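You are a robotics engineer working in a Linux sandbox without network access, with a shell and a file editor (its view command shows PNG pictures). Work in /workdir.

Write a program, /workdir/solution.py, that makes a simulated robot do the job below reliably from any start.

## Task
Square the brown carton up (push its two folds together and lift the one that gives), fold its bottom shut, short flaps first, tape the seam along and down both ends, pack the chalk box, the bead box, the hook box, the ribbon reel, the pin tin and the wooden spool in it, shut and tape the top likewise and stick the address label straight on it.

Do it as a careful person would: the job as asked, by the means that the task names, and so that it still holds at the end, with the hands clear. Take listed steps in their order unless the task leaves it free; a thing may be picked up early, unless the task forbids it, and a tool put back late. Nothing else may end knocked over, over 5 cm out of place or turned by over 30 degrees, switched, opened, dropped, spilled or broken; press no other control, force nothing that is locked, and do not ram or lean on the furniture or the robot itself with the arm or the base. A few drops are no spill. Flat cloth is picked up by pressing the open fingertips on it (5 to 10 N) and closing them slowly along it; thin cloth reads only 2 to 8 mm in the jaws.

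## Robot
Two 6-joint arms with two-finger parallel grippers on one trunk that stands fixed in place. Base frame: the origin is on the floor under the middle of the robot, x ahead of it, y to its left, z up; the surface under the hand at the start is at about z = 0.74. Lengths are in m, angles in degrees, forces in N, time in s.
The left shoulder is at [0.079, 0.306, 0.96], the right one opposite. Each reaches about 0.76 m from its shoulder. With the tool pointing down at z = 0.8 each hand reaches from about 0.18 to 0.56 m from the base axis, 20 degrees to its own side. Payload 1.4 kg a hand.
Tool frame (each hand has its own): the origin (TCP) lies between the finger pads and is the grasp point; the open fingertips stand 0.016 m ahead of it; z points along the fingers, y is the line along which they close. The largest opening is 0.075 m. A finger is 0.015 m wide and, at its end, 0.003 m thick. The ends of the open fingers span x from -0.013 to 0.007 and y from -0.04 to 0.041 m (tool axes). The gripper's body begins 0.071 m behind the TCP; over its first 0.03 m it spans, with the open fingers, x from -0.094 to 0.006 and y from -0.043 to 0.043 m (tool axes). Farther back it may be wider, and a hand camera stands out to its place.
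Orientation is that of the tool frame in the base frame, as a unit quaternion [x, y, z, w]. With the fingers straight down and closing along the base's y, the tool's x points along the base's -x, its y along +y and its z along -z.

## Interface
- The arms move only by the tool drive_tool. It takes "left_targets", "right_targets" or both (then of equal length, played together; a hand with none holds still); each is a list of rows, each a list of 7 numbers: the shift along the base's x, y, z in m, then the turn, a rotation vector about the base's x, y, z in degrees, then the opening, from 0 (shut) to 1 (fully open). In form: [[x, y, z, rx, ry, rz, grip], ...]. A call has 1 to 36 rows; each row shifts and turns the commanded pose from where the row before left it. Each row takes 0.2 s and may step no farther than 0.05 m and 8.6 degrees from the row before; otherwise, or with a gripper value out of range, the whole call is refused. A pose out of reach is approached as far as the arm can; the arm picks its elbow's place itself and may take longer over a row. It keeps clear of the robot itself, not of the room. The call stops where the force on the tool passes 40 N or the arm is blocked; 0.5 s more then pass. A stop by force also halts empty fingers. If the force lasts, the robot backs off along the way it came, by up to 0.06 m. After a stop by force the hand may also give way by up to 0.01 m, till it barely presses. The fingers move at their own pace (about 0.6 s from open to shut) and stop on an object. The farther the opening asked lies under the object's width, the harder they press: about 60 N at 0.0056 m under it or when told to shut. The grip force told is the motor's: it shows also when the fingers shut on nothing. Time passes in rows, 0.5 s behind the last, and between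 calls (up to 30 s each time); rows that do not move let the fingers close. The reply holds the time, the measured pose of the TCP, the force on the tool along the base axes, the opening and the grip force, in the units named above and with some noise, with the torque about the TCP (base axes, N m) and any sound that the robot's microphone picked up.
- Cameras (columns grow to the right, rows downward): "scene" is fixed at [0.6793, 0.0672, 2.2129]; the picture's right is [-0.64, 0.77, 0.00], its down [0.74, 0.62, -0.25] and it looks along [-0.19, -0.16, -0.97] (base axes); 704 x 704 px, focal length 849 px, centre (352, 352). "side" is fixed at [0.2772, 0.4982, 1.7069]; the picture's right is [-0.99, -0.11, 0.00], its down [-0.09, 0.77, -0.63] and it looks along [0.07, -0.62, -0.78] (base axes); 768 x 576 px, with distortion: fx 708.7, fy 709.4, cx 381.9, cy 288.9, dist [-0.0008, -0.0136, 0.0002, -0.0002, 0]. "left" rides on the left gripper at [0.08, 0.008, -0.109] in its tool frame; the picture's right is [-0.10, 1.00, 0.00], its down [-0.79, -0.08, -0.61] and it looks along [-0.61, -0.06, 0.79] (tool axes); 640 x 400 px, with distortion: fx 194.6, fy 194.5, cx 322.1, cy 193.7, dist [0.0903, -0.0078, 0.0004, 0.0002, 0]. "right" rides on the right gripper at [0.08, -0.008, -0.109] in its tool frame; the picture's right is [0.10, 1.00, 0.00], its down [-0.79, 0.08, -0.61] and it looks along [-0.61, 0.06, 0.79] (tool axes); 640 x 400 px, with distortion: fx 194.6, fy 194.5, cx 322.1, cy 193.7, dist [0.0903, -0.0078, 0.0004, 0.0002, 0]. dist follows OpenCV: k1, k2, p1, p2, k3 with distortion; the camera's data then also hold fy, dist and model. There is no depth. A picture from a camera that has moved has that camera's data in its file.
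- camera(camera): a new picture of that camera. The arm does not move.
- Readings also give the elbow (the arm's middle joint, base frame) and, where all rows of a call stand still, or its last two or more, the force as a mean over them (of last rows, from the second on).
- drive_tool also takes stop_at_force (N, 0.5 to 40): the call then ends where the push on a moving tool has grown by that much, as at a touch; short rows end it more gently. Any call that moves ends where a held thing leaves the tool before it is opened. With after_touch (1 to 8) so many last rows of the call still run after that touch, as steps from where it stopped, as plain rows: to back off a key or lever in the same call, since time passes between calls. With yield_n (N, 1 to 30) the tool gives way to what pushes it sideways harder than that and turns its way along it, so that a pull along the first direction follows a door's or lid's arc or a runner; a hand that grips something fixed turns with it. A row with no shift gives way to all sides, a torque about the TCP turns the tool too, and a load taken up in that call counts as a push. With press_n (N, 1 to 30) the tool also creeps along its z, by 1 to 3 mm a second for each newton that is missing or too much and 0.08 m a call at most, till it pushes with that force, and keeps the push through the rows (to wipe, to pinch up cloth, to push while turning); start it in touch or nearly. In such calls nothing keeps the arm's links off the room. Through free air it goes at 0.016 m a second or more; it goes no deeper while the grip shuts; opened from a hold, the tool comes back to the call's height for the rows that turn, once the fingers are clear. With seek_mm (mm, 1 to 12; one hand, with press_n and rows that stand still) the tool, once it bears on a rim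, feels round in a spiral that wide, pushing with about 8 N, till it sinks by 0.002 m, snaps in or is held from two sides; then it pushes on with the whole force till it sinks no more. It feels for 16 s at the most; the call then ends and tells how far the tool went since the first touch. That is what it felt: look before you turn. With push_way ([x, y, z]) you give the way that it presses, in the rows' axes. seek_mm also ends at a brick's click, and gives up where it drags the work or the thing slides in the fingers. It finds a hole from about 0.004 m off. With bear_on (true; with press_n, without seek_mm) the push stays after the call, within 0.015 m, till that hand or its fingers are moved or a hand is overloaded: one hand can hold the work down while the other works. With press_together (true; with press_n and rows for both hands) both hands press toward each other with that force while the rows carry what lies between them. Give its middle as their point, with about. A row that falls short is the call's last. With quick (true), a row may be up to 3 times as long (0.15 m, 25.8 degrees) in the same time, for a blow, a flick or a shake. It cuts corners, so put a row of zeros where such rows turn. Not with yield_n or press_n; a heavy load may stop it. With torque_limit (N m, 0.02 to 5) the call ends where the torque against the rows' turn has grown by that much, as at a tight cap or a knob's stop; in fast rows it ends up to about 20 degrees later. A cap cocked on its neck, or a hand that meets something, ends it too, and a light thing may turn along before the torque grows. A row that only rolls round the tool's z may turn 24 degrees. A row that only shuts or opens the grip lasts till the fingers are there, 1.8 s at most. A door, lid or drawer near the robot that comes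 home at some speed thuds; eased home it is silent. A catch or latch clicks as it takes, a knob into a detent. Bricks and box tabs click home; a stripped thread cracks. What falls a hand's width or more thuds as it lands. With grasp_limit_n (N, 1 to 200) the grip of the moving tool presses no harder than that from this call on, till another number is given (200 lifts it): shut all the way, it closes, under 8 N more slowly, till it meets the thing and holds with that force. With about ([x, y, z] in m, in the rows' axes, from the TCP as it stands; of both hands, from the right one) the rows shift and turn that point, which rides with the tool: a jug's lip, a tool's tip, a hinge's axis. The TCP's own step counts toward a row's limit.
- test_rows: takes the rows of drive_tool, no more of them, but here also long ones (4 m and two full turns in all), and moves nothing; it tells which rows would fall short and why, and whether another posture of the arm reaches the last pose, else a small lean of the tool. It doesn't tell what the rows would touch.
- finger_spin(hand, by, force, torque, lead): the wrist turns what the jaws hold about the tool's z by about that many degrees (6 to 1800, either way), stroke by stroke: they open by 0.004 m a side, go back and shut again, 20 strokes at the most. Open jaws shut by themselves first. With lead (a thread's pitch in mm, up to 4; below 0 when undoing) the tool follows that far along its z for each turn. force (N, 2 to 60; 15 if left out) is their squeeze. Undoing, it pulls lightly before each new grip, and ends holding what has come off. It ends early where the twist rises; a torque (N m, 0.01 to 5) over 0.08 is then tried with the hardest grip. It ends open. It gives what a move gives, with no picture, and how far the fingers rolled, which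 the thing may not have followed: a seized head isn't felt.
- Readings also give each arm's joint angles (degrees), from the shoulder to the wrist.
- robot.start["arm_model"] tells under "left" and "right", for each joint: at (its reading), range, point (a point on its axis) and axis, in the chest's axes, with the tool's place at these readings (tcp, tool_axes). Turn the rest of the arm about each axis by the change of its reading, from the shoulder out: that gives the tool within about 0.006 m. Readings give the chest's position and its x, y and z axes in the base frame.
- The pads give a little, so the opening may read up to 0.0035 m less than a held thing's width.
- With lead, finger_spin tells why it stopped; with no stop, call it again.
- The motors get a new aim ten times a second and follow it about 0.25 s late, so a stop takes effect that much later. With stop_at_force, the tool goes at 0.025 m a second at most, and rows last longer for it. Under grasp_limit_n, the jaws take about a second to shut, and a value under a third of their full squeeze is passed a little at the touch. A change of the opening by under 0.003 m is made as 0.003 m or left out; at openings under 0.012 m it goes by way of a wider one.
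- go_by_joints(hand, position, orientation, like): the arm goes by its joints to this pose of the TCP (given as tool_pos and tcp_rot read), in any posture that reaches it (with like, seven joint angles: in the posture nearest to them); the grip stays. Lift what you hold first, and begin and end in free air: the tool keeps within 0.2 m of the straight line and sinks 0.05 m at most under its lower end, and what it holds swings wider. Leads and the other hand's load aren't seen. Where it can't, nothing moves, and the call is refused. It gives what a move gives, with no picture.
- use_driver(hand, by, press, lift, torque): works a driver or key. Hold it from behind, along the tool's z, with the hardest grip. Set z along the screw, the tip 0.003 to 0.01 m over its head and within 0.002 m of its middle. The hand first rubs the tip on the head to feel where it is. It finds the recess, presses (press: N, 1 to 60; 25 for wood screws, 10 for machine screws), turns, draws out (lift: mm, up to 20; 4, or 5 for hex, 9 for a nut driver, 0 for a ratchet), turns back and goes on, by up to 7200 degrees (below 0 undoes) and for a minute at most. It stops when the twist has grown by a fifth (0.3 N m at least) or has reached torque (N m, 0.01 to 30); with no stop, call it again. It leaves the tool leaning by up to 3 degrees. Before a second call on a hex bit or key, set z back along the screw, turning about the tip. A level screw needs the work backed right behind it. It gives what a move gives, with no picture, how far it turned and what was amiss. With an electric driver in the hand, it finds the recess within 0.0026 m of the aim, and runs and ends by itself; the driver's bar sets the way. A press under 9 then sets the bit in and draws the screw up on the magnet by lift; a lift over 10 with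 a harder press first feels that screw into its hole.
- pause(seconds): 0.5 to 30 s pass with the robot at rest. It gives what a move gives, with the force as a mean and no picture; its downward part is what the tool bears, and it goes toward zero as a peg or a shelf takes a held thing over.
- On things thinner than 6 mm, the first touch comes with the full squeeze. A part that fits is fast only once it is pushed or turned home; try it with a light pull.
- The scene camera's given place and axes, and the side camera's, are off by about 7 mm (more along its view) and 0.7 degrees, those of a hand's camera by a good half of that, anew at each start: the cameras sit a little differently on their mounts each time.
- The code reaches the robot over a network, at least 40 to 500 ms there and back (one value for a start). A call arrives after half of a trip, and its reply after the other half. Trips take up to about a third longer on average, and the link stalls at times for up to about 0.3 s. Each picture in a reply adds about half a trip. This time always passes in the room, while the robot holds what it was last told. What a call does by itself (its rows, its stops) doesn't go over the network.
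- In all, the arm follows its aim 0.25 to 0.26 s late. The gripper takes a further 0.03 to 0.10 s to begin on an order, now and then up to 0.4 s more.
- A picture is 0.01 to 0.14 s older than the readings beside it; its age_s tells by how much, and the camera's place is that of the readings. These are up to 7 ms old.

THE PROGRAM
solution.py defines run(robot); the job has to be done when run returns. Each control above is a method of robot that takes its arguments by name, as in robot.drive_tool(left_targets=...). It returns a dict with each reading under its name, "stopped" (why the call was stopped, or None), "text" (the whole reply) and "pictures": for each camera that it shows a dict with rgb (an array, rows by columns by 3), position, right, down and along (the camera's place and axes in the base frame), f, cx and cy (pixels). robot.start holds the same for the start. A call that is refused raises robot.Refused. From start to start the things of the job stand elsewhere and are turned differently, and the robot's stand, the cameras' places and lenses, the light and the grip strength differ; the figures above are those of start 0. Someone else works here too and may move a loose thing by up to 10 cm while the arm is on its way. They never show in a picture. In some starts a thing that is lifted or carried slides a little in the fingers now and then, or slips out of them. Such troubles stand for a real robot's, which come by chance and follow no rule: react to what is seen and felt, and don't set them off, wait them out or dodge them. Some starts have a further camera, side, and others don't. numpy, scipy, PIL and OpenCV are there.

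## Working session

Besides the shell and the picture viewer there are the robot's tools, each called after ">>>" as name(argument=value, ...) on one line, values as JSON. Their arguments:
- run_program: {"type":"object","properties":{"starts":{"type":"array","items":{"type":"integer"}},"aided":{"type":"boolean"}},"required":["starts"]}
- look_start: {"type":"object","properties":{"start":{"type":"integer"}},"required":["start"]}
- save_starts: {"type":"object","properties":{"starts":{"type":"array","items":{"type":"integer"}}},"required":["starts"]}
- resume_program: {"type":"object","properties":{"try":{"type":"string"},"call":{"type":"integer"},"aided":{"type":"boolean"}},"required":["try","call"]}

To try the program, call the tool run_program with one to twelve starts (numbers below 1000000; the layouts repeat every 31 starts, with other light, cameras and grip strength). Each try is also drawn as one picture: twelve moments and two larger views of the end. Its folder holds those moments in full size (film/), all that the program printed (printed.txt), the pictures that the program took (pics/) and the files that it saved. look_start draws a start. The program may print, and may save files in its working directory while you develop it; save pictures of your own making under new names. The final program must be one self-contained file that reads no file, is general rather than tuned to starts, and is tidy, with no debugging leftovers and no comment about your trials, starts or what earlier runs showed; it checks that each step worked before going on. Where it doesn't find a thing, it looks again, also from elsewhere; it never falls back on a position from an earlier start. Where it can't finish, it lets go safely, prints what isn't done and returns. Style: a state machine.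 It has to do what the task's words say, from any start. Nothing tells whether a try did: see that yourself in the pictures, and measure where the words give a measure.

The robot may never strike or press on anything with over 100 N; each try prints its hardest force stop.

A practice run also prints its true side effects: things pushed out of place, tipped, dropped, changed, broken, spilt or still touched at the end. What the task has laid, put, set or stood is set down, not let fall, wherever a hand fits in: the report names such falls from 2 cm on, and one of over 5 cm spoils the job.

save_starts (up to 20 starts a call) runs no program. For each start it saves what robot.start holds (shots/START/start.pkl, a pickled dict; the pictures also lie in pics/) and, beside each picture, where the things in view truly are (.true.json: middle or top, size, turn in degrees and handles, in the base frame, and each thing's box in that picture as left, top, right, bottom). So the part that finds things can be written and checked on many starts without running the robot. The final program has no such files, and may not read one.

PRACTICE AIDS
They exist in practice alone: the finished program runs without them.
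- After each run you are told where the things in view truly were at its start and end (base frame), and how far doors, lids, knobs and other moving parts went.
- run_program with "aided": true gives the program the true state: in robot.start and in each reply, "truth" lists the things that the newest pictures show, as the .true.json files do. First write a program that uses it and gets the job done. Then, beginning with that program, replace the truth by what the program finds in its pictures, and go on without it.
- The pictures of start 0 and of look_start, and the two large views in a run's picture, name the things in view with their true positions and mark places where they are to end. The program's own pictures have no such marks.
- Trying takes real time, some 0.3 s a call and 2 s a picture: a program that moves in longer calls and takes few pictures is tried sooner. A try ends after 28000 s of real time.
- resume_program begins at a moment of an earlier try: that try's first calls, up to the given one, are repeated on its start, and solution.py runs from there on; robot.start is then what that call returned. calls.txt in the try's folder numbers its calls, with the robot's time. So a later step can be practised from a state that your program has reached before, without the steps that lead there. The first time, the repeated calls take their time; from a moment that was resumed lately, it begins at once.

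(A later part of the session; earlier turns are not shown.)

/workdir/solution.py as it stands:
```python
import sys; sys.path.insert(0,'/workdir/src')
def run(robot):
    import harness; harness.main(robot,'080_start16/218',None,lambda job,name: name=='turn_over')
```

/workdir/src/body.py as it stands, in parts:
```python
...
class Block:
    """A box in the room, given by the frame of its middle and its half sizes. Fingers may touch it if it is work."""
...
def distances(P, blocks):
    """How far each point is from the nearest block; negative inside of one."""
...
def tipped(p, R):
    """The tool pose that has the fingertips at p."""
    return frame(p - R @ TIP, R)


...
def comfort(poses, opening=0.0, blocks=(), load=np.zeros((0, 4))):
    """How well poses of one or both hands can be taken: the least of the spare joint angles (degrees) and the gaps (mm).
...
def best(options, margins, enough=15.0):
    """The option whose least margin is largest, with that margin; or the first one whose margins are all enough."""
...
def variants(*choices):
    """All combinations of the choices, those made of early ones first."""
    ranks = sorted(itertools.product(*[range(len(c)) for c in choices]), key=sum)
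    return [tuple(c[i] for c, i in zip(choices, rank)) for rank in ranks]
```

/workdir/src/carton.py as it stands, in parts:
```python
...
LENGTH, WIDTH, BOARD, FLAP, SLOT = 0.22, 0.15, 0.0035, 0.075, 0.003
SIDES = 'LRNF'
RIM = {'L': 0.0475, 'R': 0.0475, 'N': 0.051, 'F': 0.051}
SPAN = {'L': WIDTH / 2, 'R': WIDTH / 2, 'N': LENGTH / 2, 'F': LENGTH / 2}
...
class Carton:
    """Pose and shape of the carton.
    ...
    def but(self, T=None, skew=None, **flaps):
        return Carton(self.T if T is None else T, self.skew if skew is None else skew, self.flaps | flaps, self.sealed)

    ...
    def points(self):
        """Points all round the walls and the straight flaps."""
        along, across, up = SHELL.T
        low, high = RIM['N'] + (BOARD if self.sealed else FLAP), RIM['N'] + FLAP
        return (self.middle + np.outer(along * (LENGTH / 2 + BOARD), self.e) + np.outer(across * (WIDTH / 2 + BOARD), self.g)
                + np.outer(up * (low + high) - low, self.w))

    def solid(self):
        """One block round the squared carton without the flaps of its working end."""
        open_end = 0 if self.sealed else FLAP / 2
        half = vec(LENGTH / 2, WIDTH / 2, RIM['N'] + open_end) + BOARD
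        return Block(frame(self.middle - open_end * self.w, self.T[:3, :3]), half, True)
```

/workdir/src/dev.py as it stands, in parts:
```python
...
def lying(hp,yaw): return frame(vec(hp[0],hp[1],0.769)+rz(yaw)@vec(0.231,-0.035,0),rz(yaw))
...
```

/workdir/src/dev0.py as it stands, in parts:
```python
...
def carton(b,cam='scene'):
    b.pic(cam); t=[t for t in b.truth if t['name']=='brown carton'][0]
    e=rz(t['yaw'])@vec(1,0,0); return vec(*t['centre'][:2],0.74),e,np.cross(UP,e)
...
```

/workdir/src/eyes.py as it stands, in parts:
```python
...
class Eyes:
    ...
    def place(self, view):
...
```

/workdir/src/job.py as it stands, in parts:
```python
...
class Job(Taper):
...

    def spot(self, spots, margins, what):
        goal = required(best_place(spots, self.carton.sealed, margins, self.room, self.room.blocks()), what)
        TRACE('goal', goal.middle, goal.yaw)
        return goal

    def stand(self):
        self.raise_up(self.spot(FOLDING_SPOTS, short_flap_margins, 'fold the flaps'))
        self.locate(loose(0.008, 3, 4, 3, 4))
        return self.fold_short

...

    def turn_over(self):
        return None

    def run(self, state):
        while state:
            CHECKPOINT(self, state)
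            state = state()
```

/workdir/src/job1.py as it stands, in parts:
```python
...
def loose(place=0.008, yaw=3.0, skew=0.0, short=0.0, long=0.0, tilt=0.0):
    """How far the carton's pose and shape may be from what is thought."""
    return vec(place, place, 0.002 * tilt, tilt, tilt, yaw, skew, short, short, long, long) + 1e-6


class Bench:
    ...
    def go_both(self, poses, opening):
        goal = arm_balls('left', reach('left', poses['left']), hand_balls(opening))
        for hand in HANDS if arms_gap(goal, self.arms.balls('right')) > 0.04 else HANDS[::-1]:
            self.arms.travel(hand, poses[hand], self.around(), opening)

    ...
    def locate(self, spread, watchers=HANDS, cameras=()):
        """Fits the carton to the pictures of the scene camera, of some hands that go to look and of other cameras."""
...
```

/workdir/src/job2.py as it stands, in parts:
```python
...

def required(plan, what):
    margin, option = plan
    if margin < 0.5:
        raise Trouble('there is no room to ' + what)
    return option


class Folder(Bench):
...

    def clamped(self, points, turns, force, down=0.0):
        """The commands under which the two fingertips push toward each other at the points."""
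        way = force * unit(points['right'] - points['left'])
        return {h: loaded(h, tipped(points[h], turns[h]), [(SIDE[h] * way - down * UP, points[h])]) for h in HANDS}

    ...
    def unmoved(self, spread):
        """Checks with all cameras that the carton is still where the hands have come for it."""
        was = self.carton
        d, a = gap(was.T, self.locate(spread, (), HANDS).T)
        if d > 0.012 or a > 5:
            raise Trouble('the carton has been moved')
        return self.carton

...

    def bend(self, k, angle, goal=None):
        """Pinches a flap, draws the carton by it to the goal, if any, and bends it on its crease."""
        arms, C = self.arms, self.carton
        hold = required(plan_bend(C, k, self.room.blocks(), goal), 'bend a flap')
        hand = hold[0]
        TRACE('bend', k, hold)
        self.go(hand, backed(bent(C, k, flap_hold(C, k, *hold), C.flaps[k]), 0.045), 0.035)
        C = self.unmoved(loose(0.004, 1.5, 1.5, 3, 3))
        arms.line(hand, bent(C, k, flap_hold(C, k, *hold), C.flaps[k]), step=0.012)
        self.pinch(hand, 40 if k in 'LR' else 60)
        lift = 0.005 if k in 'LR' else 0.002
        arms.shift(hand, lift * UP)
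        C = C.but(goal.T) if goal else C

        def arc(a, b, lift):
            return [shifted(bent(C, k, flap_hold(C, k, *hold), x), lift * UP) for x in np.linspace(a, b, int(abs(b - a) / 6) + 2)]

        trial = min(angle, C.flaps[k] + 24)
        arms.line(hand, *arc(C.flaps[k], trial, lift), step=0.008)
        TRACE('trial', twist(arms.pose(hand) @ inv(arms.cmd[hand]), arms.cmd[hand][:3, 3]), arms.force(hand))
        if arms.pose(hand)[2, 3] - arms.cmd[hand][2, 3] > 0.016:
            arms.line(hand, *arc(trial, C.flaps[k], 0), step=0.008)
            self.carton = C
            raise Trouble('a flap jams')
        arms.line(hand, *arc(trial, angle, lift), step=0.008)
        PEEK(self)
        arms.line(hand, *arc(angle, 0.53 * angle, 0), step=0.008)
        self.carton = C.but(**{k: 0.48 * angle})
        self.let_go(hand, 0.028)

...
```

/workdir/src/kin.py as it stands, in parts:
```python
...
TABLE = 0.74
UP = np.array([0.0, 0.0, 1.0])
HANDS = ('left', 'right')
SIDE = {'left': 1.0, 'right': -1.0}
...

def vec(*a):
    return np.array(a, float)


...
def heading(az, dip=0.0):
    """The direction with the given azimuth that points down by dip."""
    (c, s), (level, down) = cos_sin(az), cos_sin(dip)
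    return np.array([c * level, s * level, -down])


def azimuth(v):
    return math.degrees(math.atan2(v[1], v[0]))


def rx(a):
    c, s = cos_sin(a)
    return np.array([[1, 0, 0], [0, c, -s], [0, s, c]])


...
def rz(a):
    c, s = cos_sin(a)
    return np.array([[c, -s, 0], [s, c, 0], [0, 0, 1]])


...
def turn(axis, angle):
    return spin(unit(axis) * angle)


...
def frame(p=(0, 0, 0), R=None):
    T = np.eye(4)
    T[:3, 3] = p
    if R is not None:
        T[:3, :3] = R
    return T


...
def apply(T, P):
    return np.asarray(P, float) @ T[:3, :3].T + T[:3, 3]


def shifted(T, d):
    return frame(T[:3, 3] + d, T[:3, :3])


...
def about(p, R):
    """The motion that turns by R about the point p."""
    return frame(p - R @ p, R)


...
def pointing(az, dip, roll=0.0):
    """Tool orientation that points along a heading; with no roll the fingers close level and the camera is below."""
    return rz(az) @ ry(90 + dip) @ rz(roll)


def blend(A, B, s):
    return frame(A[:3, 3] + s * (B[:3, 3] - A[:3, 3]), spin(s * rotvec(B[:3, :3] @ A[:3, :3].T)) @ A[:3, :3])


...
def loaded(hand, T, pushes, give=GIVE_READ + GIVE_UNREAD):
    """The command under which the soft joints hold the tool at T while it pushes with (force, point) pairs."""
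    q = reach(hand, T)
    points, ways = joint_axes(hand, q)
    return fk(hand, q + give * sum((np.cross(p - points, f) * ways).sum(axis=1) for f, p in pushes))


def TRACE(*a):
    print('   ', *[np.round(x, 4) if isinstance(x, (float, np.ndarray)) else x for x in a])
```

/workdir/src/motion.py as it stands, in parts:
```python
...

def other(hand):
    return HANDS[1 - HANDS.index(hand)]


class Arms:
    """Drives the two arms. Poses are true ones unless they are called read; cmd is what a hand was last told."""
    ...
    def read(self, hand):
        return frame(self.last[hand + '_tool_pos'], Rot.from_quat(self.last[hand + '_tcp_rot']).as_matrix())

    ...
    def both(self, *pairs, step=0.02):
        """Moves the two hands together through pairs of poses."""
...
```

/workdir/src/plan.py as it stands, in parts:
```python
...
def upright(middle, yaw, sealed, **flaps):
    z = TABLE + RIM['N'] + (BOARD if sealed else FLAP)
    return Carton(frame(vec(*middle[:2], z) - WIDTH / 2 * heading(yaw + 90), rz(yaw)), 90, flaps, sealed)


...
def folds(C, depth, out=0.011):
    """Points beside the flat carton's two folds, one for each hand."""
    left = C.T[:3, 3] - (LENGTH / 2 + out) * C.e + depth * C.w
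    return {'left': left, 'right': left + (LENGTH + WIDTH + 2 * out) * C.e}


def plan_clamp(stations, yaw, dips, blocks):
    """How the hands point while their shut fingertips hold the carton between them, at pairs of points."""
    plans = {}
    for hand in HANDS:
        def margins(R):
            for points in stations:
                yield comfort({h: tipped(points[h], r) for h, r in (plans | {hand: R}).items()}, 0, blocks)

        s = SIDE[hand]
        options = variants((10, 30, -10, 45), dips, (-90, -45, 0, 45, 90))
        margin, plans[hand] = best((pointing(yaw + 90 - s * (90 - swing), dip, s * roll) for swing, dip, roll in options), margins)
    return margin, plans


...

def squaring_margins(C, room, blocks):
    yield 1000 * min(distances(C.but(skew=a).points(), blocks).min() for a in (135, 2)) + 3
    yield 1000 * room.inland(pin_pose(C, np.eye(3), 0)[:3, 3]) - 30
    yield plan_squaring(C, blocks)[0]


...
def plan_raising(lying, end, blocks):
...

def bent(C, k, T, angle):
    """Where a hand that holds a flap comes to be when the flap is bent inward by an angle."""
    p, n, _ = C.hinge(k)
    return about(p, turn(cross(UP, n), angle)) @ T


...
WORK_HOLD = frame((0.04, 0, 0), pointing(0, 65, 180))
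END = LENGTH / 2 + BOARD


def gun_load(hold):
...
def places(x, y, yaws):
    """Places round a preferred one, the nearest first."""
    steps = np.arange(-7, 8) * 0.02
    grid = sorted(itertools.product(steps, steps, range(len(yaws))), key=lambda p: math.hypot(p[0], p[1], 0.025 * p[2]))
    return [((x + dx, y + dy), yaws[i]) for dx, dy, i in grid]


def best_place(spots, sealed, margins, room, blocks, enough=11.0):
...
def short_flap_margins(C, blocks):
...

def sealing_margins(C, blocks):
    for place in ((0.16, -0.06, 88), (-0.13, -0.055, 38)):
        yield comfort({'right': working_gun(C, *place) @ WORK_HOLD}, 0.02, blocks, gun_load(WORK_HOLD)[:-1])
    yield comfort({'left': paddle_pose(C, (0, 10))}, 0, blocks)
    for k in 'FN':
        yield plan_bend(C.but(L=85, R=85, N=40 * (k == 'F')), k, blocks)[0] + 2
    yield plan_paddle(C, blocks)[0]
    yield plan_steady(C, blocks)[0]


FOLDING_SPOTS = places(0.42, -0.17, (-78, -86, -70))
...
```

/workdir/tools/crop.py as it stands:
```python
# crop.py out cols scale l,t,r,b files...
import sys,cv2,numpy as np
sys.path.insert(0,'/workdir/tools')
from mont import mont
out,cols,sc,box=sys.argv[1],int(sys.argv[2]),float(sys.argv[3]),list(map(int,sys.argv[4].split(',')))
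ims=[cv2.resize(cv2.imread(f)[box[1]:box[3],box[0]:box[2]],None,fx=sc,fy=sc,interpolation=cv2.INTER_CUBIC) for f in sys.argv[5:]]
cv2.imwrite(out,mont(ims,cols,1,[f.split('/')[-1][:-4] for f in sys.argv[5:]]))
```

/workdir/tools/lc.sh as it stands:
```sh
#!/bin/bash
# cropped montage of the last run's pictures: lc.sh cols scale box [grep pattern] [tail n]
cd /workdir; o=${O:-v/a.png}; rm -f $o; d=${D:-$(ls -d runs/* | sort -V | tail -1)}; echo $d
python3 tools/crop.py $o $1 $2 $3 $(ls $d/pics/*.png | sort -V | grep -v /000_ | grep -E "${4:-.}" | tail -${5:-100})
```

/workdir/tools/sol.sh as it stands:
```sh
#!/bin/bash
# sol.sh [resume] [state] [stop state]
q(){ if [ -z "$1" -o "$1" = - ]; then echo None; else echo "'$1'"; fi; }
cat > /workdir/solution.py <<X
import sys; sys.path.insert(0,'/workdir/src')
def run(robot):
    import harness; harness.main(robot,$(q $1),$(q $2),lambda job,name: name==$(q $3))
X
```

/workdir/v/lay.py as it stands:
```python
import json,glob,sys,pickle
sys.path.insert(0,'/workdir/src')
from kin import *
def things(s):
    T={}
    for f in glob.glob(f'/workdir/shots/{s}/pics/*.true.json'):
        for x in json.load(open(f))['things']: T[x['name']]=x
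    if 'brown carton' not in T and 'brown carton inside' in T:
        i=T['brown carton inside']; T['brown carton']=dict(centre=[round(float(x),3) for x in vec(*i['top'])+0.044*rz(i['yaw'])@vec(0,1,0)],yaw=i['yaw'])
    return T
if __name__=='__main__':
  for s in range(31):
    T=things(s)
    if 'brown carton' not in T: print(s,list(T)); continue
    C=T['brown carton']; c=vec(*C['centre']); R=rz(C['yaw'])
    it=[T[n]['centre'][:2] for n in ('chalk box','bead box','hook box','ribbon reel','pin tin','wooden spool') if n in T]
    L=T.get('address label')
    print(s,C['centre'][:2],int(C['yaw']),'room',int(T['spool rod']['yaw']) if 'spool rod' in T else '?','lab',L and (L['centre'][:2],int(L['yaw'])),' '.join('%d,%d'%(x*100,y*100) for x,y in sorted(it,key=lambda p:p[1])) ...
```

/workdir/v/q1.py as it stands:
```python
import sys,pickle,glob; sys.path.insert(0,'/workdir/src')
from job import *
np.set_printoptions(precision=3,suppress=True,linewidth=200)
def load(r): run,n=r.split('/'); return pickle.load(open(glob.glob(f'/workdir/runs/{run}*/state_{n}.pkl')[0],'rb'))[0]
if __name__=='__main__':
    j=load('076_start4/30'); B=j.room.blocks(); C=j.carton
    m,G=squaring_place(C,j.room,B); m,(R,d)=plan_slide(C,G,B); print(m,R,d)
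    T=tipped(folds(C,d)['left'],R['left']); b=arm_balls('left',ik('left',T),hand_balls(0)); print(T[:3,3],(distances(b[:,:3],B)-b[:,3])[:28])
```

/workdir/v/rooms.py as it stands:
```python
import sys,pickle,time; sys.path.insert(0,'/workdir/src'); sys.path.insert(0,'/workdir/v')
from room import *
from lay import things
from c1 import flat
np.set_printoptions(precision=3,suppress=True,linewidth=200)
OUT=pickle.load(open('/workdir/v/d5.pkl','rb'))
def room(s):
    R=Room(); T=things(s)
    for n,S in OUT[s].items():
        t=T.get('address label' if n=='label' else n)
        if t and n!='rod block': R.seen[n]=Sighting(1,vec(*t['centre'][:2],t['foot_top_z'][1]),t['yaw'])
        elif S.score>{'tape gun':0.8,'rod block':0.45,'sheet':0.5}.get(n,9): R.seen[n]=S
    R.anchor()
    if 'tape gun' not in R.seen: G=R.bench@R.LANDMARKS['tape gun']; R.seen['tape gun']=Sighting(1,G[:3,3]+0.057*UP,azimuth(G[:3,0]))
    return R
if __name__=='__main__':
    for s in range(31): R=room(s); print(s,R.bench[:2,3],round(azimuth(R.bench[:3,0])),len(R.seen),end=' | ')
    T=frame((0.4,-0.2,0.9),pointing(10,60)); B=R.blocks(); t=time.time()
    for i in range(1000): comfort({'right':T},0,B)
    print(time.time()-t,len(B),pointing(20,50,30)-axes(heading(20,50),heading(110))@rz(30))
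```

View /workdir/v/a.png

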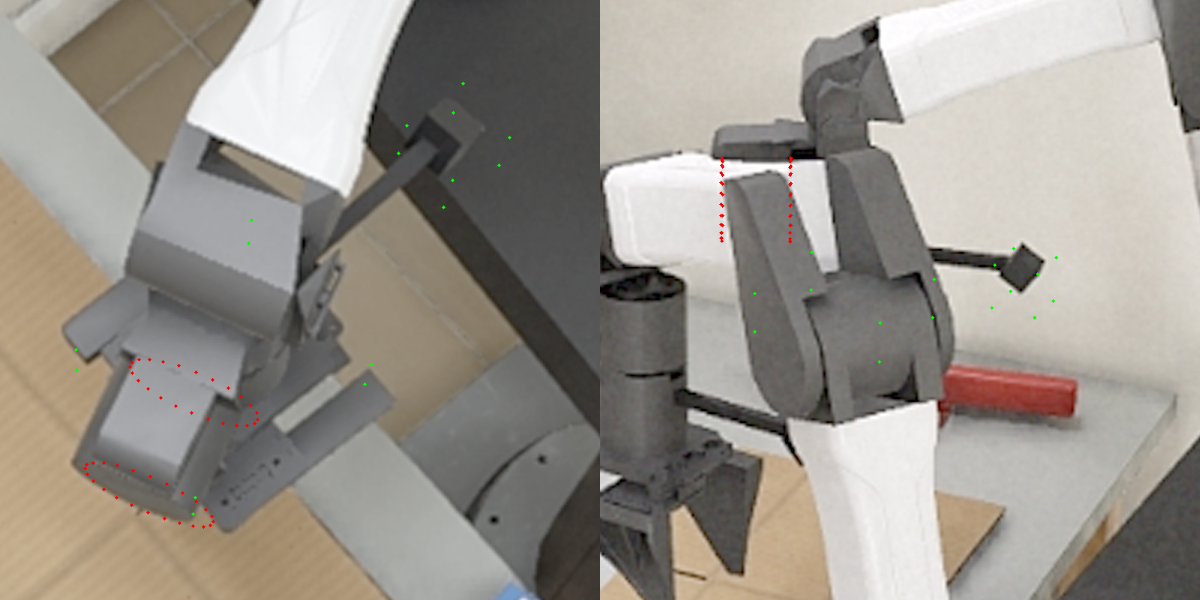

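```bash
cd /workdir && python - <<'E'
p='src/plan.py'; s=open(p).read()
old=s[s.index("def plan_clamp"):s.index("def squaring_margins")]
new='''def clamping(points, hand, option):
    """One of two hands whose shut fingertips hold the carton between them at a pair of points."""
    swing, dip, roll = option
    return tipped(points[hand], pointing(azimuth(points[other(hand)] - points[hand]) + SIDE[hand] * swing, dip, SIDE[hand] * roll))


def plan_clamp(stations, dips):
    """For each hand, how it points while the carton is taken through stations: pairs of points and the blocks there."""
    plans = {}
    for hand in HANDS:
        def margins(option):
            for points, blocks in stations:
                yield comfort({h: clamping(points, h, o) for h, o in (plans | {hand: option}).items()}, 0, blocks)

        margin, plans[hand] = best(variants((10, 30, -10, 45), dips, (-90, -45, 0, 45, 90)), margins)
    return margin, plans


def plan_slide(C, goal, blocks):
    def plan(depth):
        return plan_clamp([(folds(c, depth), blocks) for c in (C, goal)], (55, 65, 45, 75, 35))

    margin, depth = best((0, 0.04, -0.04, 0.08, -0.08), lambda d: [plan(d)[0]], 10)
    return margin, (plan(depth)[1], depth)


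'''
s=s.replace(old,new)
s=s.replace('''def bent(C, k, T, angle):''','''SWING_HEIGHT = 0.09


def pivots(C, out=0.0):
    """The points on the end walls about which the carton swings from standing on its open end to lying."""
    return {h: C.middle - 0.058 * C.g - 0.032 * C.w - SIDE[h] * (END + out) * C.e for h in HANDS}


def swung(C, angle, lift=SWING_HEIGHT):
    return C.but(shifted(about(pivots(C)['left'], turn(C.e, -angle)) @ C.T, lift * UP))


def turned_over(C):
    """The lying carton that a standing one swings into. Its open end is now the one that is worked on."""
    T = swung(C, 90).T @ frame(WIDTH * heading(C.skew), rx(180))
    return Carton(shifted(T, (TABLE + BOARD - T[2, 3]) * UP), 180 - C.skew, sealed=True)


def plan_swing(C, goal, blocks):
    """How the hands point while they lift the carton by its pivots and lay it down where it would swing from the goal."""
    way = [swung(C.but(blend(C.T, goal.T, s)), angle) for s in (0, 0.5, 1) for angle in (30, 60, 90)]
    room = 1000 * min(distances(c.points(), blocks).min() for c in way)
    if room < 0:
        return room, None
    stations = []
    for c, lift, out in ((C, 0, 0.025), (C, 0, 0), (C, SWING_HEIGHT, 0), (goal, SWING_HEIGHT, 0), (goal, 0.04, 0.025)):
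        points = {h: p + lift * UP for h, p in pivots(c, out).items()}
        stations.append((points, blocks + [Block(frame(c.middle, rz(c.yaw)), (END, 0.17, 0.2), True)]))
    margin, plans = plan_clamp(stations, (30, 20, 40, 50))
    return min(margin, room), plans


def bent(C, k, T, angle):''')
s=s.replace("END = LENGTH / 2 + BOARD\n","")
open(p,'w').write(s)
p='src/carton.py'; s=open(p).read()
s=s.replace("SIDES = 'LRNF'\n","END = LENGTH / 2 + BOARD\nSIDES = 'LRNF'\n")
s=s.replace('''        low, high = RIM['N'] + (BOARD if self.sealed else FLAP), RIM['N'] + FLAP
''','''        low, high = (RIM['N'] + (BOARD if shut else FLAP) for shut in (self.sealed, min(self.flaps.values()) > 80))
''')
open(p,'w').write(s)
p='src/motion.py'; s=open(p).read()
o='''def other(hand):
    return HANDS[1 - HANDS.index(hand)]


'''
s=s.replace(o,''); open(p,'w').write(s)
p='src/kin.py'; s=open(p).read()
s=s.replace("def vec(*a):",o+"def vec(*a):"); open(p,'w').write(s)
p='src/job2.py'; s=open(p).read()
s=s.replace("def clamped(self, points, turns, force, down=0.0):","def clamped(self, points, plans, force, down=0.0):")
s=s.replace("loaded(h, tipped(points[h], turns[h]), [","loaded(h, clamping(points, h, plans[h]), [")
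s=s.replace("turns","plans")
s=s.replace('''    def bend(self, k, angle, goal=None):''','''    def swing_over(self, goal):
        """Lifts the carton between two fingertips so that it swings onto its side, and lays it down."""
        arms = self.arms
        plans = required(plan_swing(self.carton, goal, self.room.blocks()), 'turn the carton over')
        TRACE('swing', plans)

        def at(C, lift, force, out=0.0):
            return self.clamped({h: p + lift * UP for h, p in pivots(C, out).items()}, plans, force)

        self.go_both(at(self.carton, 0, 0, 0.025), 0)
        C = self.unmoved(loose(0.004, 1.5, 1))
        arms.both(at(C, 0, 0), at(C, 0, CLAMP_FORCE), step=0.005)
        PEEK(self)
        arms.both(at(C, SWING_HEIGHT, CLAMP_FORCE), step=0.005)
        PEEK(self)
        arms.both(*[at(C.but(blend(C.T, goal.T, s)), SWING_HEIGHT, CLAMP_FORCE) for s in (0.25, 0.5, 0.75, 1)], step=0.008)
        PEEK(self)
        C = C.but(goal.T)
        arms.both(at(C, 0.038, CLAMP_FORCE), step=0.005)
        PEEK(self)
        self.carton = turned_over(C)
        arms.both(at(C, 0.038, 0), at(C, 0.045, 0, 0.03), step=0.008)

    def bend(self, k, angle, goal=None):''')
s=s.replace("def required(plan, what):","CLAMP_FORCE = 6.0\n\n\ndef required(plan, what):")
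open(p,'w').write(s)
E
cat > v/p4.py <<'E'
from rooms import *
from plan import *
def fmt(m,C): return '%3d (%.2f %.2f %d)'%(m,*C.middle[:2],C.yaw)
R=room(16); B=R.blocks()
for yaw in (-70,-78,-86):
  print(yaw)
  for x in (0.36,0.39,0.42,0.45,0.48):
    print(x,' | '.join(' '.join('%3d'%max(-99,m) for m in short_flap_margins(upright((x,y),yaw,True),B)) for y in (-0.24,-0.2,-0.16,-0.12)))
S=upright((0.475,-0.22),-52,False,L=90,R=90,N=90,F=90); P=upright((0.42,-0.17),-78,True)
for yaw in (-55,-65,-75,-85):
  print(yaw)
  for x in (0.44,0.47,0.5,0.53):
    print(x,' | '.join('%3d %3d'%(plan_swing(S,upright((x,y),yaw,False),B)[0],plan_raising(turned_over(upright((x,y),yaw,False)),P,B)[0]) for y in (-0.26,-0.22,-0.18,-0.14)))
print(plan_swing(S,upright((.5,-.2),-70,False),B))
E
python v/p4.py
```

```text
-70
0.36  51  26  13  13  18  11  18 |  63  35  13  13  18  11  18 |  74  44  17  12  18  11  18 |  65  50  15  13  18  11  18
0.39  43  27  13  11  18  11  18 |  57  35  13  11  18  11  18 |  69  43  18  11  18  11  18 |  71  51  15  11  18  11  18
0.42  35  28  13  11  18  11  18 |  50  35  13  11  18  11  18 |  63  43  16  11  18  11  18 |  73  50  15  11  18  11  18
0.45  24  29  12  11  18  11  18 |  42  36  13  11  18  11  18 |  56  43  13  11  18  11  18 |  66  49  15  11  18  11  18
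0.48   9  30  13  11  18  11  18 |  33  36  13  11  18  11  18 |  47  42  13  11  18  11  18 |  59  48  13  11  18  11  18
-78
0.36  50  35  13  11  18  11  18 |  63  44  17  11  18  11  18 |  74  44  15  11  18  11  18 |  68  44  17  11  18  11  18
0.39  43  36  13  11  18  11  18 |  57  44  19  11  18  11  18 |  69  52  15  11  18  11  18 |  70  51  16  11  18  11  18
0.42  35  37  13  11  18  11  18 |  50  45  19  11  18  11  18 |  62  52  15  11  18  11  18 |  72  57  15  11  18  11  18
0.45  24  38  13  11  18  11  18 |  42  45  16  11  18  11  18 |  55  52  15  11  18  11  18 |  65  57  15  11  18  11  18
0.48   8  39  11  11  18  11  18 |  31  45  13  11  18  11  18 |  46  52  15  11  18  11  18 |  57  56  15  11  18  11  18
-86
0.36  49  43  17  11  18  11  18 |  62  40  15  11  18  11  18 |  73  38  17  11  18  11  18 |  65  38  21  11  18  11  18
0.39  42  45  19  11  18  11  18 |  56  47  15  11  18  11  18 |  67  46  18  11  18  11  18 |  71  46  21  11  18  11  18
0.42  33  47  15  11  18  11  18 |  48  54  15  11  18  11  18 |  60  53  18  11  18  11  18 |  70  53  21  11  18  11  18
0.45  21  48  15  11  18  11  18 |  39  55  15  11  18  11  18 |  52  57  15  11  18  11  18 |  62  60  19  11  18  11  17
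0.48   0  48   7  11  18  11  18 |  28  55  15  11  18  11  18 |  42  57  15  11  18  11  18 |  53  59  16  11  13  11  14
-55
0.44 -31  14 | -31  10 | -31  17 | -31   8
0.47 -32  25 | -31  24 | -31  18 | -31  14
0.5 -40  25 | -31  25 | -31  23 | -31  20
0.53 -64  25 | -57  25 | -31  25 | -31  14
-65
0.44 -31  19 | -31  12 | -31  13 | -31  10
0.47 -31  17 | -31  11 | -31  12 | -31   8
0.5 -31  21 | -31  16 | -31  12 | -31  11
0.53 -31  25 | -31   9 | -31   9 | -31  12
-75
0.44 -31  12 | -31   9 | -31  10 | -31   9
0.47 -31  11 | -31  10 | -31  14 | -31  12
0.5 -31  10 | -31   9 | -31  12 | -31  11
0.53 -31  15 | -31  13 | -31  11 | -31  16
-85
0.44 -31   7 | -31  12 | -31  12 | -31  18
0.47 -31  11 | -31   9 | -31   9 | -31  17
0.5 -31   9 | -31  13 | -31  13 | -31  20
0.53 -31  14 | -31  12 | -31  17 | -31  23
(np.float64(-31.578765905576844), {'left': (10, 30, 0), 'right': (45, 50, 0)})
```

```bash
cd /workdir && cat > v/p5.py <<'E'
from rooms import *
from plan import *
R=room(16); B=R.blocks()
for spot in ((0.475,-0.22),(0.495,-0.2),(0.45,-0.2)):
 for yaw in (-43,-52,-58,-64,-70,-76):
  C=upright(spot,yaw,False,L=90,R=90,N=90,F=90); bl=B+[Block(frame(C.middle, rz(C.yaw)), (END, 0.17, 0.2), True)]
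  def m(o):
    for lift,out in ((0,0.02),(0,0),(0.09,0)):
        yield comfort({'right':clamping({h:p+lift*UP for h,p in pivots(C,out).items()},'right',o)},0,bl)
  print(spot,yaw,best(itertools.product(range(0,61,10),range(0,61,10),range(-135,136,15)),m,99))
E
python v/p5.py
```

```text
(0.475, -0.22) -43 (np.float64(-14.428607153690928), (60, 30, 135))
(0.475, -0.22) -52 (np.float64(8.445807375383023), (60, 20, -30))
(0.475, -0.22) -58 (np.float64(17.284904857339306), (60, 20, -60))
(0.475, -0.22) -64 (18.969045395195423, (50, 30, -45))
(0.475, -0.22) -70 (np.float64(27.45177798417137), (50, 30, -60))
(0.475, -0.22) -76 (np.float64(27.451777984171425), (50, 30, -60))
(0.495, -0.2) -43 (np.float64(-14.428607153690873), (60, 30, 135))
(0.495, -0.2) -52 (np.float64(13.815216520339797), (60, 20, -45))
(0.495, -0.2) -58 (18.050890816465525, (60, 20, -60))
(0.495, -0.2) -64 (23.792949900834955, (50, 30, -60))
(0.495, -0.2) -70 (np.float64(27.451777984171315), (50, 30, -60))
(0.495, -0.2) -76 (28.00934054053662, (40, 30, -60))
(0.45, -0.2) -43 (np.float64(-0.01269496926736835), (60, 50, -60))
(0.45, -0.2) -52 (np.float64(12.732085683075136), (60, 20, -45))
(0.45, -0.2) -58 (18.022179609979787, (60, 20, -90))
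(0.45, -0.2) -64 (24.763248213039155, (50, 30, -60))
(0.45, -0.2) -70 (np.float64(27.451777984171425), (50, 30, -60))
(0.45, -0.2) -76 (28.08405520182948, (40, 30, -75))
```

```bash
cd /workdir && python - <<'E'
p='src/plan.py'; s=open(p).read()
s=s.replace("def plan_clamp(stations, dips):","def plan_clamp(stations, swings, dips):")
s=s.replace("variants((10, 30, -10, 45), dips, (-90, -45, 0, 45, 90))","variants(swings, dips, (-90, -45, 0, 45, 90))")
s=s.replace("for c in (C, goal)], (55, 65, 45, 75, 35))","for c in (C, goal)], (10, 30, -10, 45), (55, 65, 45, 75, 35))")
old=s[s.index("SWING_HEIGHT = 0.09"):s.index("def bent(")]
new='''SWING_HEIGHT, PIVOT, HANDLE = 0.09, (-0.058, -0.032), (0.0, 0.03)


def ends(C, place, out=0.0, lift=0.0):
    """The points of the two end walls at a place across the carton and up from its middle."""
    return {h: C.middle + place[0] * C.g + (place[1] + lift) * UP - SIDE[h] * (END + out) * C.e for h in HANDS}


def plan_carry(C, goal, blocks):
    stations = [(ends(c, HANDLE, out), blocks + [c.solid()]) for c in (C, goal) for out in (0, 0.02)]
    return plan_clamp(stations, (10, 35, 55, 70, 85), (55, 45, 65, 75))


def swung(C, angle):
    return C.but(shifted(about(ends(C, PIVOT)['left'], turn(C.e, -angle)) @ C.T, SWING_HEIGHT * UP))


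def turned_over(C):
    """The lying carton that a standing one swings into. Its open end is now the one that is worked on."""
    T = swung(C, 90).T @ frame(WIDTH * heading(C.skew), rx(180))
    return Carton(shifted(T, (TABLE + BOARD - T[2, 3]) * UP), 180 - C.skew, sealed=True)


def plan_swing(C, blocks):
    around = blocks + [Block(frame(C.middle, rz(C.yaw)), (END, 0.17, 0.2), True)]
    stations = [(ends(C, PIVOT, *place), around) for place in ((0, 0), (0, SWING_HEIGHT), (0.02, 0))]
    return plan_clamp(stations, (10, 30, 45, 55), (30, 20, 40, 50))


'''
s=s.replace(old,new)
s=s.replace('''def sealing_margins(C, blocks):''','''def swinging_margins(C, blocks, start, end):
    C = C.but(**SHUT)
    yield 1000 * min(distances(c.points(), blocks).min() for c in (swung(C, 30), swung(C, 60), turned_over(C))) - 10
    yield plan_raising(turned_over(C), end, blocks)[0] + 4
    yield plan_swing(C, blocks)[0]
    yield plan_carry(start, C, blocks)[0] + 6


def sealing_margins(C, blocks):''')
s+="SWINGING_SPOTS = places(0.5, -0.2, (-76, -84, -68))\n"
open(p,'w').write(s)
p='src/carton.py'; s=open(p).read()
s=s.replace("SIDES = 'LRNF'\n","SIDES = 'LRNF'\nSHUT = dict.fromkeys(SIDES, 90.0)\n")
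open(p,'w').write(s)
p='src/job2.py'; s=open(p).read()
old=s[s.index("    def swing_over"):s.index("    def bend(")]
new='''    def clamp_ends(self, place, plans):
        """Takes the standing carton between two fingertips. Returns the commands for holding it elsewhere."""
        def at(C, lift, force=CLAMP_FORCE, out=0.0):
            return self.clamped(ends(C, place, out, lift), plans, force)

        self.go_both(at(self.carton, 0, 0, 0.02), 0)
        C = self.unmoved(loose(0.004, 1.5, 1))
        self.arms.both(at(C, 0, 0), at(C, 0), step=0.005)
        return at

    def carry(self, goal):
        """Shifts the carton to the goal when its upper end is shut."""
        plans = required(plan_carry(self.carton, goal, self.room.blocks()), 'shift the carton')
        TRACE('carry', plans)
        at, C = self.clamp_ends(HANDLE, plans), self.carton
        self.arms.both(*[at(C.but(blend(C.T, goal.T, s)), 0.004) for s in (0, 0.25, 0.5, 0.75, 1)], step=0.006)
        C = self.carton = C.but(goal.T)
        self.arms.both(at(C, 0), at(C, 0, 0), at(C, 0.01, 0, 0.02), step=0.008)

    def swing_over(self):
        """Lifts the carton by two points off its middle, so that it swings onto its side, and lays it down."""
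        plans = required(plan_swing(self.carton, self.room.blocks()), 'turn the carton over')
        TRACE('swing', plans)
        at, C = self.clamp_ends(PIVOT, plans), self.carton
        self.arms.both(at(C, SWING_HEIGHT), step=0.005)
        PEEK(self)
        self.arms.both(at(C, 0.038), step=0.005)
        PEEK(self)
        self.carton = turned_over(C)
        self.arms.both(at(C, 0.038, 0), at(C, 0.045, 0, 0.025), step=0.008)

'''
s=s.replace(old,new); open(p,'w').write(s)
p='src/job.py'; s=open(p).read()
s=s.replace('''    def turn_over(self):
        return None
''','''    def turn_over(self):
        end = self.spot(FOLDING_SPOTS, short_flap_margins, 'pack the carton', True)
        self.carry(self.spot(SWINGING_SPOTS, lambda C, blocks: swinging_margins(C, blocks, self.carton, end), 'turn the carton over'))
        self.locate(loose(0.008, 3, 1))
        return self.lay_on_side

    def lay_on_side(self):
        self.swing_over()
        self.locate(loose(0.015, 4, 1.5, 1, 2))
        return self.stand

    def spread(self):
        for k in 'FLR':
            self.bend(k, -40)
            self.locate(loose(0.008, 3, 1.5, 8, 8))
''')
s=s.replace('''    def spot(self, spots, margins, what):
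        goal = required(best_place(spots, self.carton.sealed, margins''','''    def spot(self, spots, margins, what, sealed=False):
        goal = required(best_place(spots, sealed or self.carton.sealed, margins''')
s=s.replace('''        self.locate(loose(0.008, 3, 4, 3, 4))
        return self.fold_short''','''        self.locate(loose(0.008, 3, 4, 3, 4))
        return self.spread if self.carton.sealed else self.fold_short''')
open(p,'w').write(s)
E
cat > v/p5.py <<'E'
from rooms import *
from plan import *
R=room(16); B=R.blocks(); G=upright((0.5,-0.2),-76,False)
for spot in ((0.475,-0.22),(0.495,-0.2),(0.45,-0.2),(0.52,-0.22)):
 for yaw in (-43,-52,-58):
  C=upright(spot,yaw,False,**SHUT); print(spot,yaw,plan_carry(C,G,B))
print(plan_swing(G,B))
E
python v/p5.py
```

```text
(0.475, -0.22) -43 (28.791149566659364, {'left': (10, 55, -45), 'right': (85, 55, -90)})
(0.475, -0.22) -52 (22.52664221471599, {'left': (10, 55, -90), 'right': (70, 55, -90)})
(0.475, -0.22) -58 (30.53129910781267, {'left': (10, 55, -90), 'right': (70, 55, -90)})
(0.495, -0.2) -43 (20.098873295121344, {'left': (10, 55, -45), 'right': (85, 55, -90)})
(0.495, -0.2) -52 (26.21552053999322, {'left': (10, 55, -90), 'right': (70, 45, -90)})
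(0.495, -0.2) -58 (30.98442513069743, {'left': (10, 55, -90), 'right': (70, 55, -90)})
(0.45, -0.2) -43 (17.563082130612358, {'left': (10, 55, -45), 'right': (70, 55, -90)})
(0.45, -0.2) -52 (22.621178509977625, {'left': (10, 55, -90), 'right': (70, 55, -90)})
(0.45, -0.2) -58 (20.392888058113982, {'left': (10, 55, -90), 'right': (55, 55, -90)})
(0.52, -0.22) -43 (15.374508667271954, {'left': (10, 55, -90), 'right': (85, 55, 45)})
(0.52, -0.22) -52 (23.676471149051906, {'left': (10, 55, -90), 'right': (85, 55, -90)})
(0.52, -0.22) -58 (25.943487400554403, {'left': (10, 55, -90), 'right': (70, 45, -90)})
(np.float64(16.863980827086223), {'left': (10, 30, -90), 'right': (45, 30, -90)})
```

```bash
cd /workdir && tools/sol.sh 081_start16/270
```

```text
(no output)
```

>>> resume_program(try="081_start16", call=270, aided=true)

```text
start 16: the program ran to its end; ended at 584 s after 39 calls; force stops 0; side effects: none; picture: runs/082_start16/film.png
truly, at the start (base frame, m): brown carton middle [0.431, -0.122, 0.742], turned -86.0 degrees; chalk box middle [0.266, 0.022, 0.752], turned -166.0 degrees; brown carton inside top [0.387, -0.125, 0.818], turned -86.0 degrees; bead box middle [0.279, 0.111, 0.757], turned 15.0 degrees; hook box middle [0.496, 0.079, 0.75], turned 34.0 degrees; ribbon reel middle [0.31, 0.235, 0.754], turned 18.0 degrees; pin tin middle [0.382, 0.17, 0.753], turned -86.0 degrees; wooden spool middle [0.418, 0.228, 0.76], turned -174.0 degrees; address label middle [0.594, 0.14, 0.815], turned -86.0 degrees; brown carton left bottom flap middle [0.344, -0.093, 0.748], turned to 0.0 degrees (shut 90.0, open 0.0); brown carton front bottom flap middle [0.343, -0.128, 0.742], turned to 0.0 degrees (shut 90.0, open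 0.0); spool rod middle [0.377, 0.305, 0.794], turned -86.0 degrees; brown carton left wall middle [0.429, -0.087, 0.748], turned to 2.0 degrees (shut 90.0, open 0.0); brown carton back bottom flap middle [0.353, -0.278, 0.751], turned to 0.0 degrees (shut 90.0, open 0.0); cone holder middle [0.284, 0.294, 0.757], turned -86.0 degrees; spool rod middle [0.418, 0.308, 0.794], turned -86.0 degrees
truly, at the end (base frame, m): brown carton middle [0.475, -0.206, 0.866], turned -73.0 degrees; chalk box middle [0.266, 0.022, 0.752], turned -166.0 degrees; brown carton inside top [0.549, -0.184, 0.911], turned -73.0 degrees; bead box middle [0.279, 0.111, 0.757], turned 15.0 degrees; hook box middle [0.496, 0.079, 0.75], turned 34.0 degrees; ribbon reel middle [0.31, 0.235, 0.754], turned 18.0 degrees; pin tin middle [0.382, 0.17, 0.753], turned -86.0 degrees; wooden spool middle [0.418, 0.228, 0.76], turned -174.0 degrees; address label middle [0.594, 0.14, 0.815], turned -86.0 degrees; brown carton front bottom flap middle [0.512, -0.195, 0.917], turned to 90.3 degrees (shut 90.0, open 0.0); brown carton back bottom flap middle [0.588, -0.18, 0.917], turned to 90.3 degrees (shut 90.0, open 0.0); brown carton right bottom flap middle [0.572, -0.258, 0.913], turned to 90.0 degrees (shut 90.0, open 0.0); brown carton left bottom flap middle [0.527, -0.117, 0.913], turned to 90.0 degrees (shut 90.0, open 0.0); brown carton back wall middle [0.624, -0.169, 0.866], turned to 92.6 degrees (shut 90.0, open 0.0); brown carton right wall middle [0.582, -0.295, 0.866], turned to 87.4 degrees (shut 90.0, open 0.0); brown carton left wall middle [0.518, -0.08, 0.866], turned to 87.4 degrees (shut 90.0, open 0.0)
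truly, parts that move: brown carton left bottom flap turns from 90 (shut) to 0 (open) degrees: 0 at the start, 0 to 90.1 on the way, 90 at the end; brown carton front bottom flap turns from 90 (shut) to 0 (open) degrees: 0 at the start, 0 to 90.4 on the way, 90.3 at the end; brown carton left wall turns from 90 (shut) to 0 (open) degrees: 2 at the start, 2 to 87.5 on the way, 87.4 at the end; brown carton back bottom flap turns from 90 (shut) to 0 (open) degrees: 0 at the start, 0 to 90.3 on the way, 90.3 at the end; brown carton back wall turns from 90 (shut) to 0 (open) degrees: 92.6 at the start, 92.5 to 92.6 on the way, 92.6 at the end; brown carton front top flap turns from 90 (shut) to 0 (open) degrees: 1.4 at the start, -0.2 to 1.4 on the way, -0.2 at the end; brown carton left top flap turns from 90 (shut) to 0 (open) degrees: 0 at the start, 0 to 0 on the way, 0 at the end; brown carton right bottom flap turns from 90 (shut) to 0 (open) degrees: 88.8 at the start, 88.8 to 90.3 on the way, 90 at the end
== turn_over call 270 t0 cpu0
    goal [ 0.42   -0.17    0.7945] -78.0
    goal [ 0.5   -0.2    0.866] -76.0
    carry {'left': (10, 55, -45), 'right': (85, 55, -90)}
  fit@275 slr (0.497 -0.200 -43) sk87 L90 R90 N89 F88 sup0.78 n368 | [ 1 -1  0] y-43.0 t90 sk87 bB90 fB90 lB90 rB90
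  fit@283 slr (0.503 -0.202 -76) sk87 L90 R90 N89 F88 sup0.79 n487 | [1 1 0] y-76.0 t90 sk87 bB90 fB90 lB90 rB90
== lay_on_side call 283 t529 cpu2
    swing {'left': (10, 30, -90), 'right': (45, 30, -90)}
  fit@288 slr (0.504 -0.201 -76) sk88 L90 R90 N89 F88 sup0.72 n548 | [2 1 0] y-76.0 t90 sk87 lB90 rB90
  peek@291 [3 0 0] y-74.0 t90 sk87 bB90 fB90 lB90 rB90 
  peek@293 [1 0 0] y-74.0 t90 sk87 bB90 fB90 lB90 rB90 
  fit@299 slr (0.532 -0.207 -75) sk91 F1 sup0.31 n247 | [105  11  29] y-74.0 t90 sk87 bB90 fB90 lB90 rB90
  fit@299 slr (0.546 -0.193 -75) sk87 L-2 R3 N-3 F-7 sup0.58 n281 | [120  20  29] y-74.0 t90 sk87 bB90 fB90 lB90 rB90
== stand call 299 t565 cpu4
    goal [ 0.42   -0.17    0.7945] -78.0
    raise (30, -90, 0.02)
  fit@303 slr (0.545 -0.194 -75) sk87 L-2 R3 N-3 F-6 sup0.53 n279 | [119  19  29] y-74.0 t90 sk87 bB90 fB90 lB90 rB90
  fit@303 slr (0.531 -0.201 -76) sk86 L3 R3 N-3 sup0.31 n277 | [105  11  29] y-74.0 t90 sk87 bB90 fB90 lB90 rB90
    ~~~~~~~~~~~~~^^^^^^^^^^^^^^^^^^^^^^^^^^^^^^^^^^^^^^^^^^^^^^^^^^^^^^^^^^^^^^^^
  File "/workdir/src/job2.py", line 117, in raise_up
    self.pinch('right', 30)
    ~~~~~~~~~~^^^^^^^^^^^^^
  File "/workdir/src/job2.py", line 100, in pinch
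    raise Trouble('the fingers missed the flap')
kin.Trouble: the fingers missed the flap

END call 309 t582 cpu6 mem217 [0.475, -0.206, 0.866] y-73.0 t90 sk87 bB90 fB90 lB90 rB90
```

```bash
cd /workdir && sed -n '/lay_on_side/p' runs/082_start16/log.txt | cut -c1-220; ls runs/082_start16/pics | grep png | tr '\n' ' '; tools/lc.sh 2 1 0,0,640,500 '33[3-9]_|34[0-2]_' 6
```

```text
290 t549 swing_over:159<lay_on_side:108 L19 [0.4035, -0.0966, 0.957] F[0.8, 0.6, -1.5] w0.0000 R19 [0.4559, -0.3284, 0.9339] F[-0.6, 0.5, -1.1] w0.0000 
292 t552 swing_over:161<lay_on_side:108 L11 [0.4096, -0.1045, 0.9405] F[-1.1, 1.4, 8.3] w0.0000 R11 [0.4577, -0.3191, 0.9182] F[-0.8, -4.1, 14.7] w0.0000 
294 t555 swing_over:164<lay_on_side:108 L6 [0.3968, -0.0678, 0.9058] F[1.4, -0.9, -1.6] w0.0000 R6 [0.4678, -0.3632, 0.8888] F[-1.0, 1.1, -0.7] w0.0000 
295 t561 locate:137<lay_on_side:109 L28 [0.3681, -0.0413, 0.9992] F[-2.1, 1.7, -0.1] w0.0000 
296 t565 locate:137<lay_on_side:109 R16 [0.3592, -0.2859, 1.0443] F[2.3, -0.9, 0.2] w0.0000 
319_scene.png 320_left.png 321_right.png 327_scene.png 328_left.png 329_right.png 332_scene.png 333_left.png 334_right.png 337_scene.png 339_scene.png 343_scene.png 344_left.png 345_right.png 347_scene.png 348_left.png 349_right.png 353_scene.png 354_left.png 355_right.png runs/082_start16
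```

View /workdir/v/a.png

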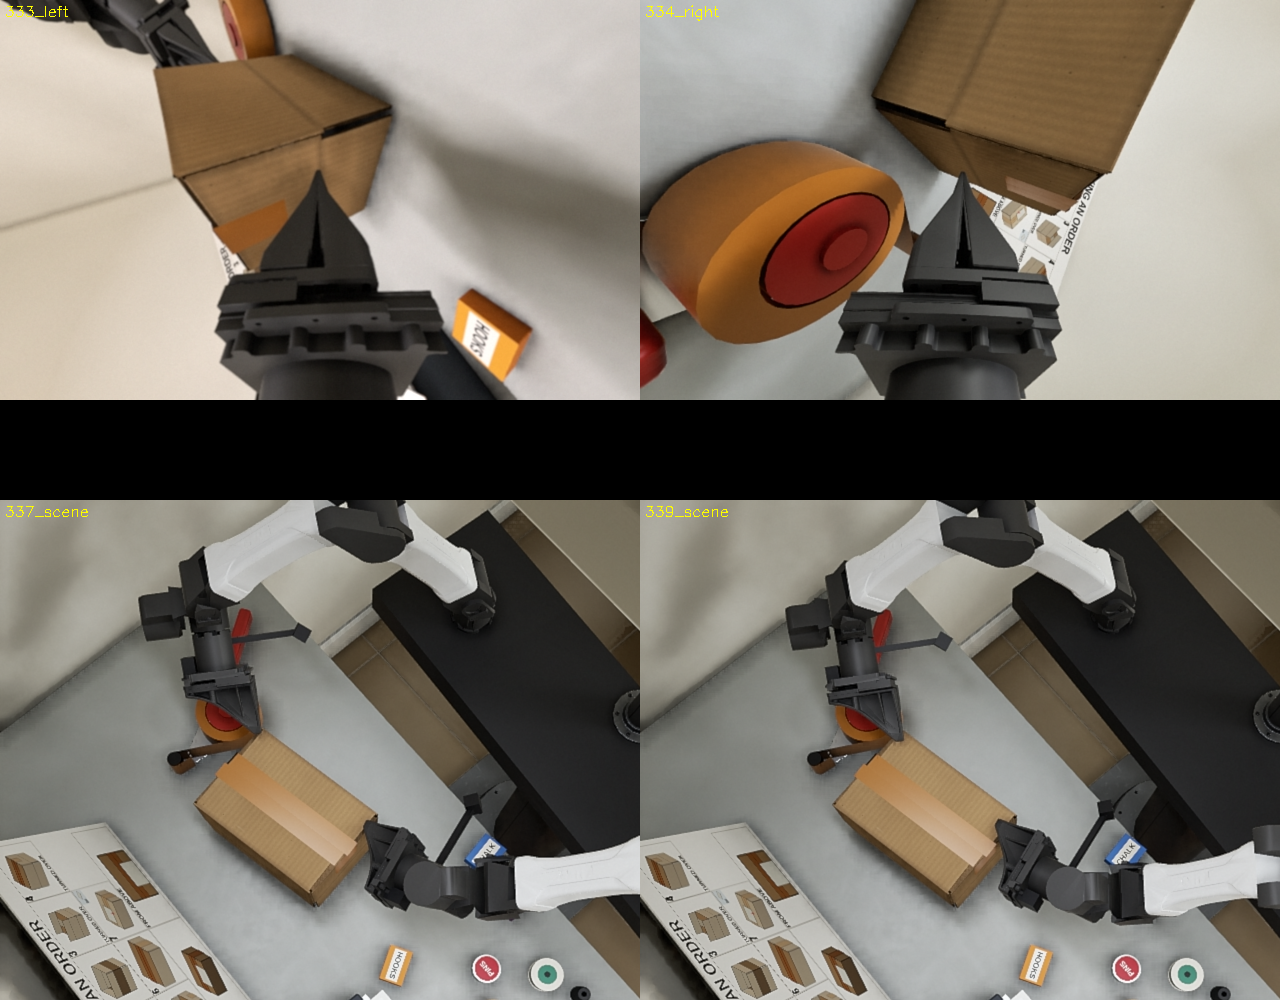

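```bash
cd /workdir && sed -n '1,14p' runs/082_start16/log.txt | cut -c1-220; cat > v/q2.py <<'E'
from q1 import *
j=load('082_start16/283'); C=j.carton; pl=plan_swing(C,j.room.blocks())[1]
for F in (0,6):
    T=j.clamped(ends(C,PIVOT),pl,F)
    for h in HANDS: print(F,h,j.arms.aim(h,T[h])[:3,3],(apply(T[h],TIP)-C.middle)@C.T[:3,:3],ik(h,T[h]))
E
python v/q2.py
```

```text
271 t507 go_both:41<clamp_ends:140 L16 [0.3835, -0.1141, 0.9229] F[0.9, -1.2, 0.6] w0.0000 
272 t510 go_both:41<clamp_ends:140 R14 [0.5897, -0.3016, 0.9149] F[1.5, -0.8, -0.4] w0.0000 
276 t515 clamp_ends:142<carry:149 L11 [0.3979, -0.1256, 0.9228] F[-5.7, 5.9, -0.1] w0.0000 R11 [0.5763, -0.2855, 0.9114] F[1.1, -3.8, -0.8] w0.0000 
277 t518 carry:150<turn_over:103 L13 [0.4618, -0.0898, 0.926] F[-5.1, 9.3, -0.3] w0.0000 R13 [0.5195, -0.319, 0.9188] F[2.8, -7.6, -0.3] w0.0000 
278 t521 carry:152<turn_over:103 L7 [0.4584, -0.0726, 0.928] F[3.5, -2.3, 0.5] w0.0000 R7 [0.5252, -0.3424, 0.9273] F[-1.8, 0.4, 0.0] w0.0000 
279 t524 locate:137<turn_over:104 L13 [0.3858, -0.038, 1.0428] F[1.6, -1.6, 0.6] w0.0000 
280 t529 locate:137<turn_over:104 R21 [0.3816, -0.2806, 1.0903] F[-1.2, 0.4, -0.9] w0.0000 
284 t536 go_both:41<clamp_ends:140 L23 [0.3965, -0.0701, 0.86] F[-0.1, 0.2, 0.7] w0.0000 
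285 t540 go_both:41<clamp_ends:140 R14 [0.4667, -0.3605, 0.8419] F[0.4, -0.3, 0.7] w0.0000 
289 t544 clamp_ends:142<swing_over:158 L8 [0.4028, -0.0912, 0.8609] F[-3.4, 8.1, 0.6] w0.0000 R8 [0.4612, -0.3394, 0.8398] F[3.7, -6.6, -1.0] w0.0000 
290 t549 swing_over:159<lay_on_side:108 L19 [0.4035, -0.0966, 0.957] F[0.8, 0.6, -1.5] w0.0000 R19 [0.4559, -0.3284, 0.9339] F[-0.6, 0.5, -1.1] w0.0000 
292 t552 swing_over:161<lay_on_side:108 L11 [0.4096, -0.1045, 0.9405] F[-1.1, 1.4, 8.3] w0.0000 R11 [0.4577, -0.3191, 0.9182] F[-0.8, -4.1, 14.7] w0.0000 
294 t555 swing_over:164<lay_on_side:108 L6 [0.3968, -0.0678, 0.9058] F[1.4, -0.9, -1.6] w0.0000 R6 [0.4678, -0.3632, 0.8888] F[-1.0, 1.1, -0.7] w0.0000 
295 t561 locate:137<lay_on_side:109 L28 [0.3681, -0.0413, 0.9992] F[-2.1, 1.7, -0.1] w0.0000 
0 left [ 0.402 -0.091  0.861] [-0.116 -0.058 -0.032] [-35.784  40.345 114.031 -30.636 -25.815 -73.782]
0 right [ 0.46  -0.339  0.84 ] [ 0.111 -0.058 -0.032] [-26.122  43.407  97.816  30.446  59.647   9.63 ]
6 left [ 0.404 -0.098  0.873] [-0.108 -0.058 -0.019] [-36.193  40.188 113.578 -33.104 -26.389 -74.44 ]
6 right [ 0.452 -0.326  0.845] [ 0.097 -0.062 -0.026] [-25.476  43.54   98.188  33.035  62.027  10.103]
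```

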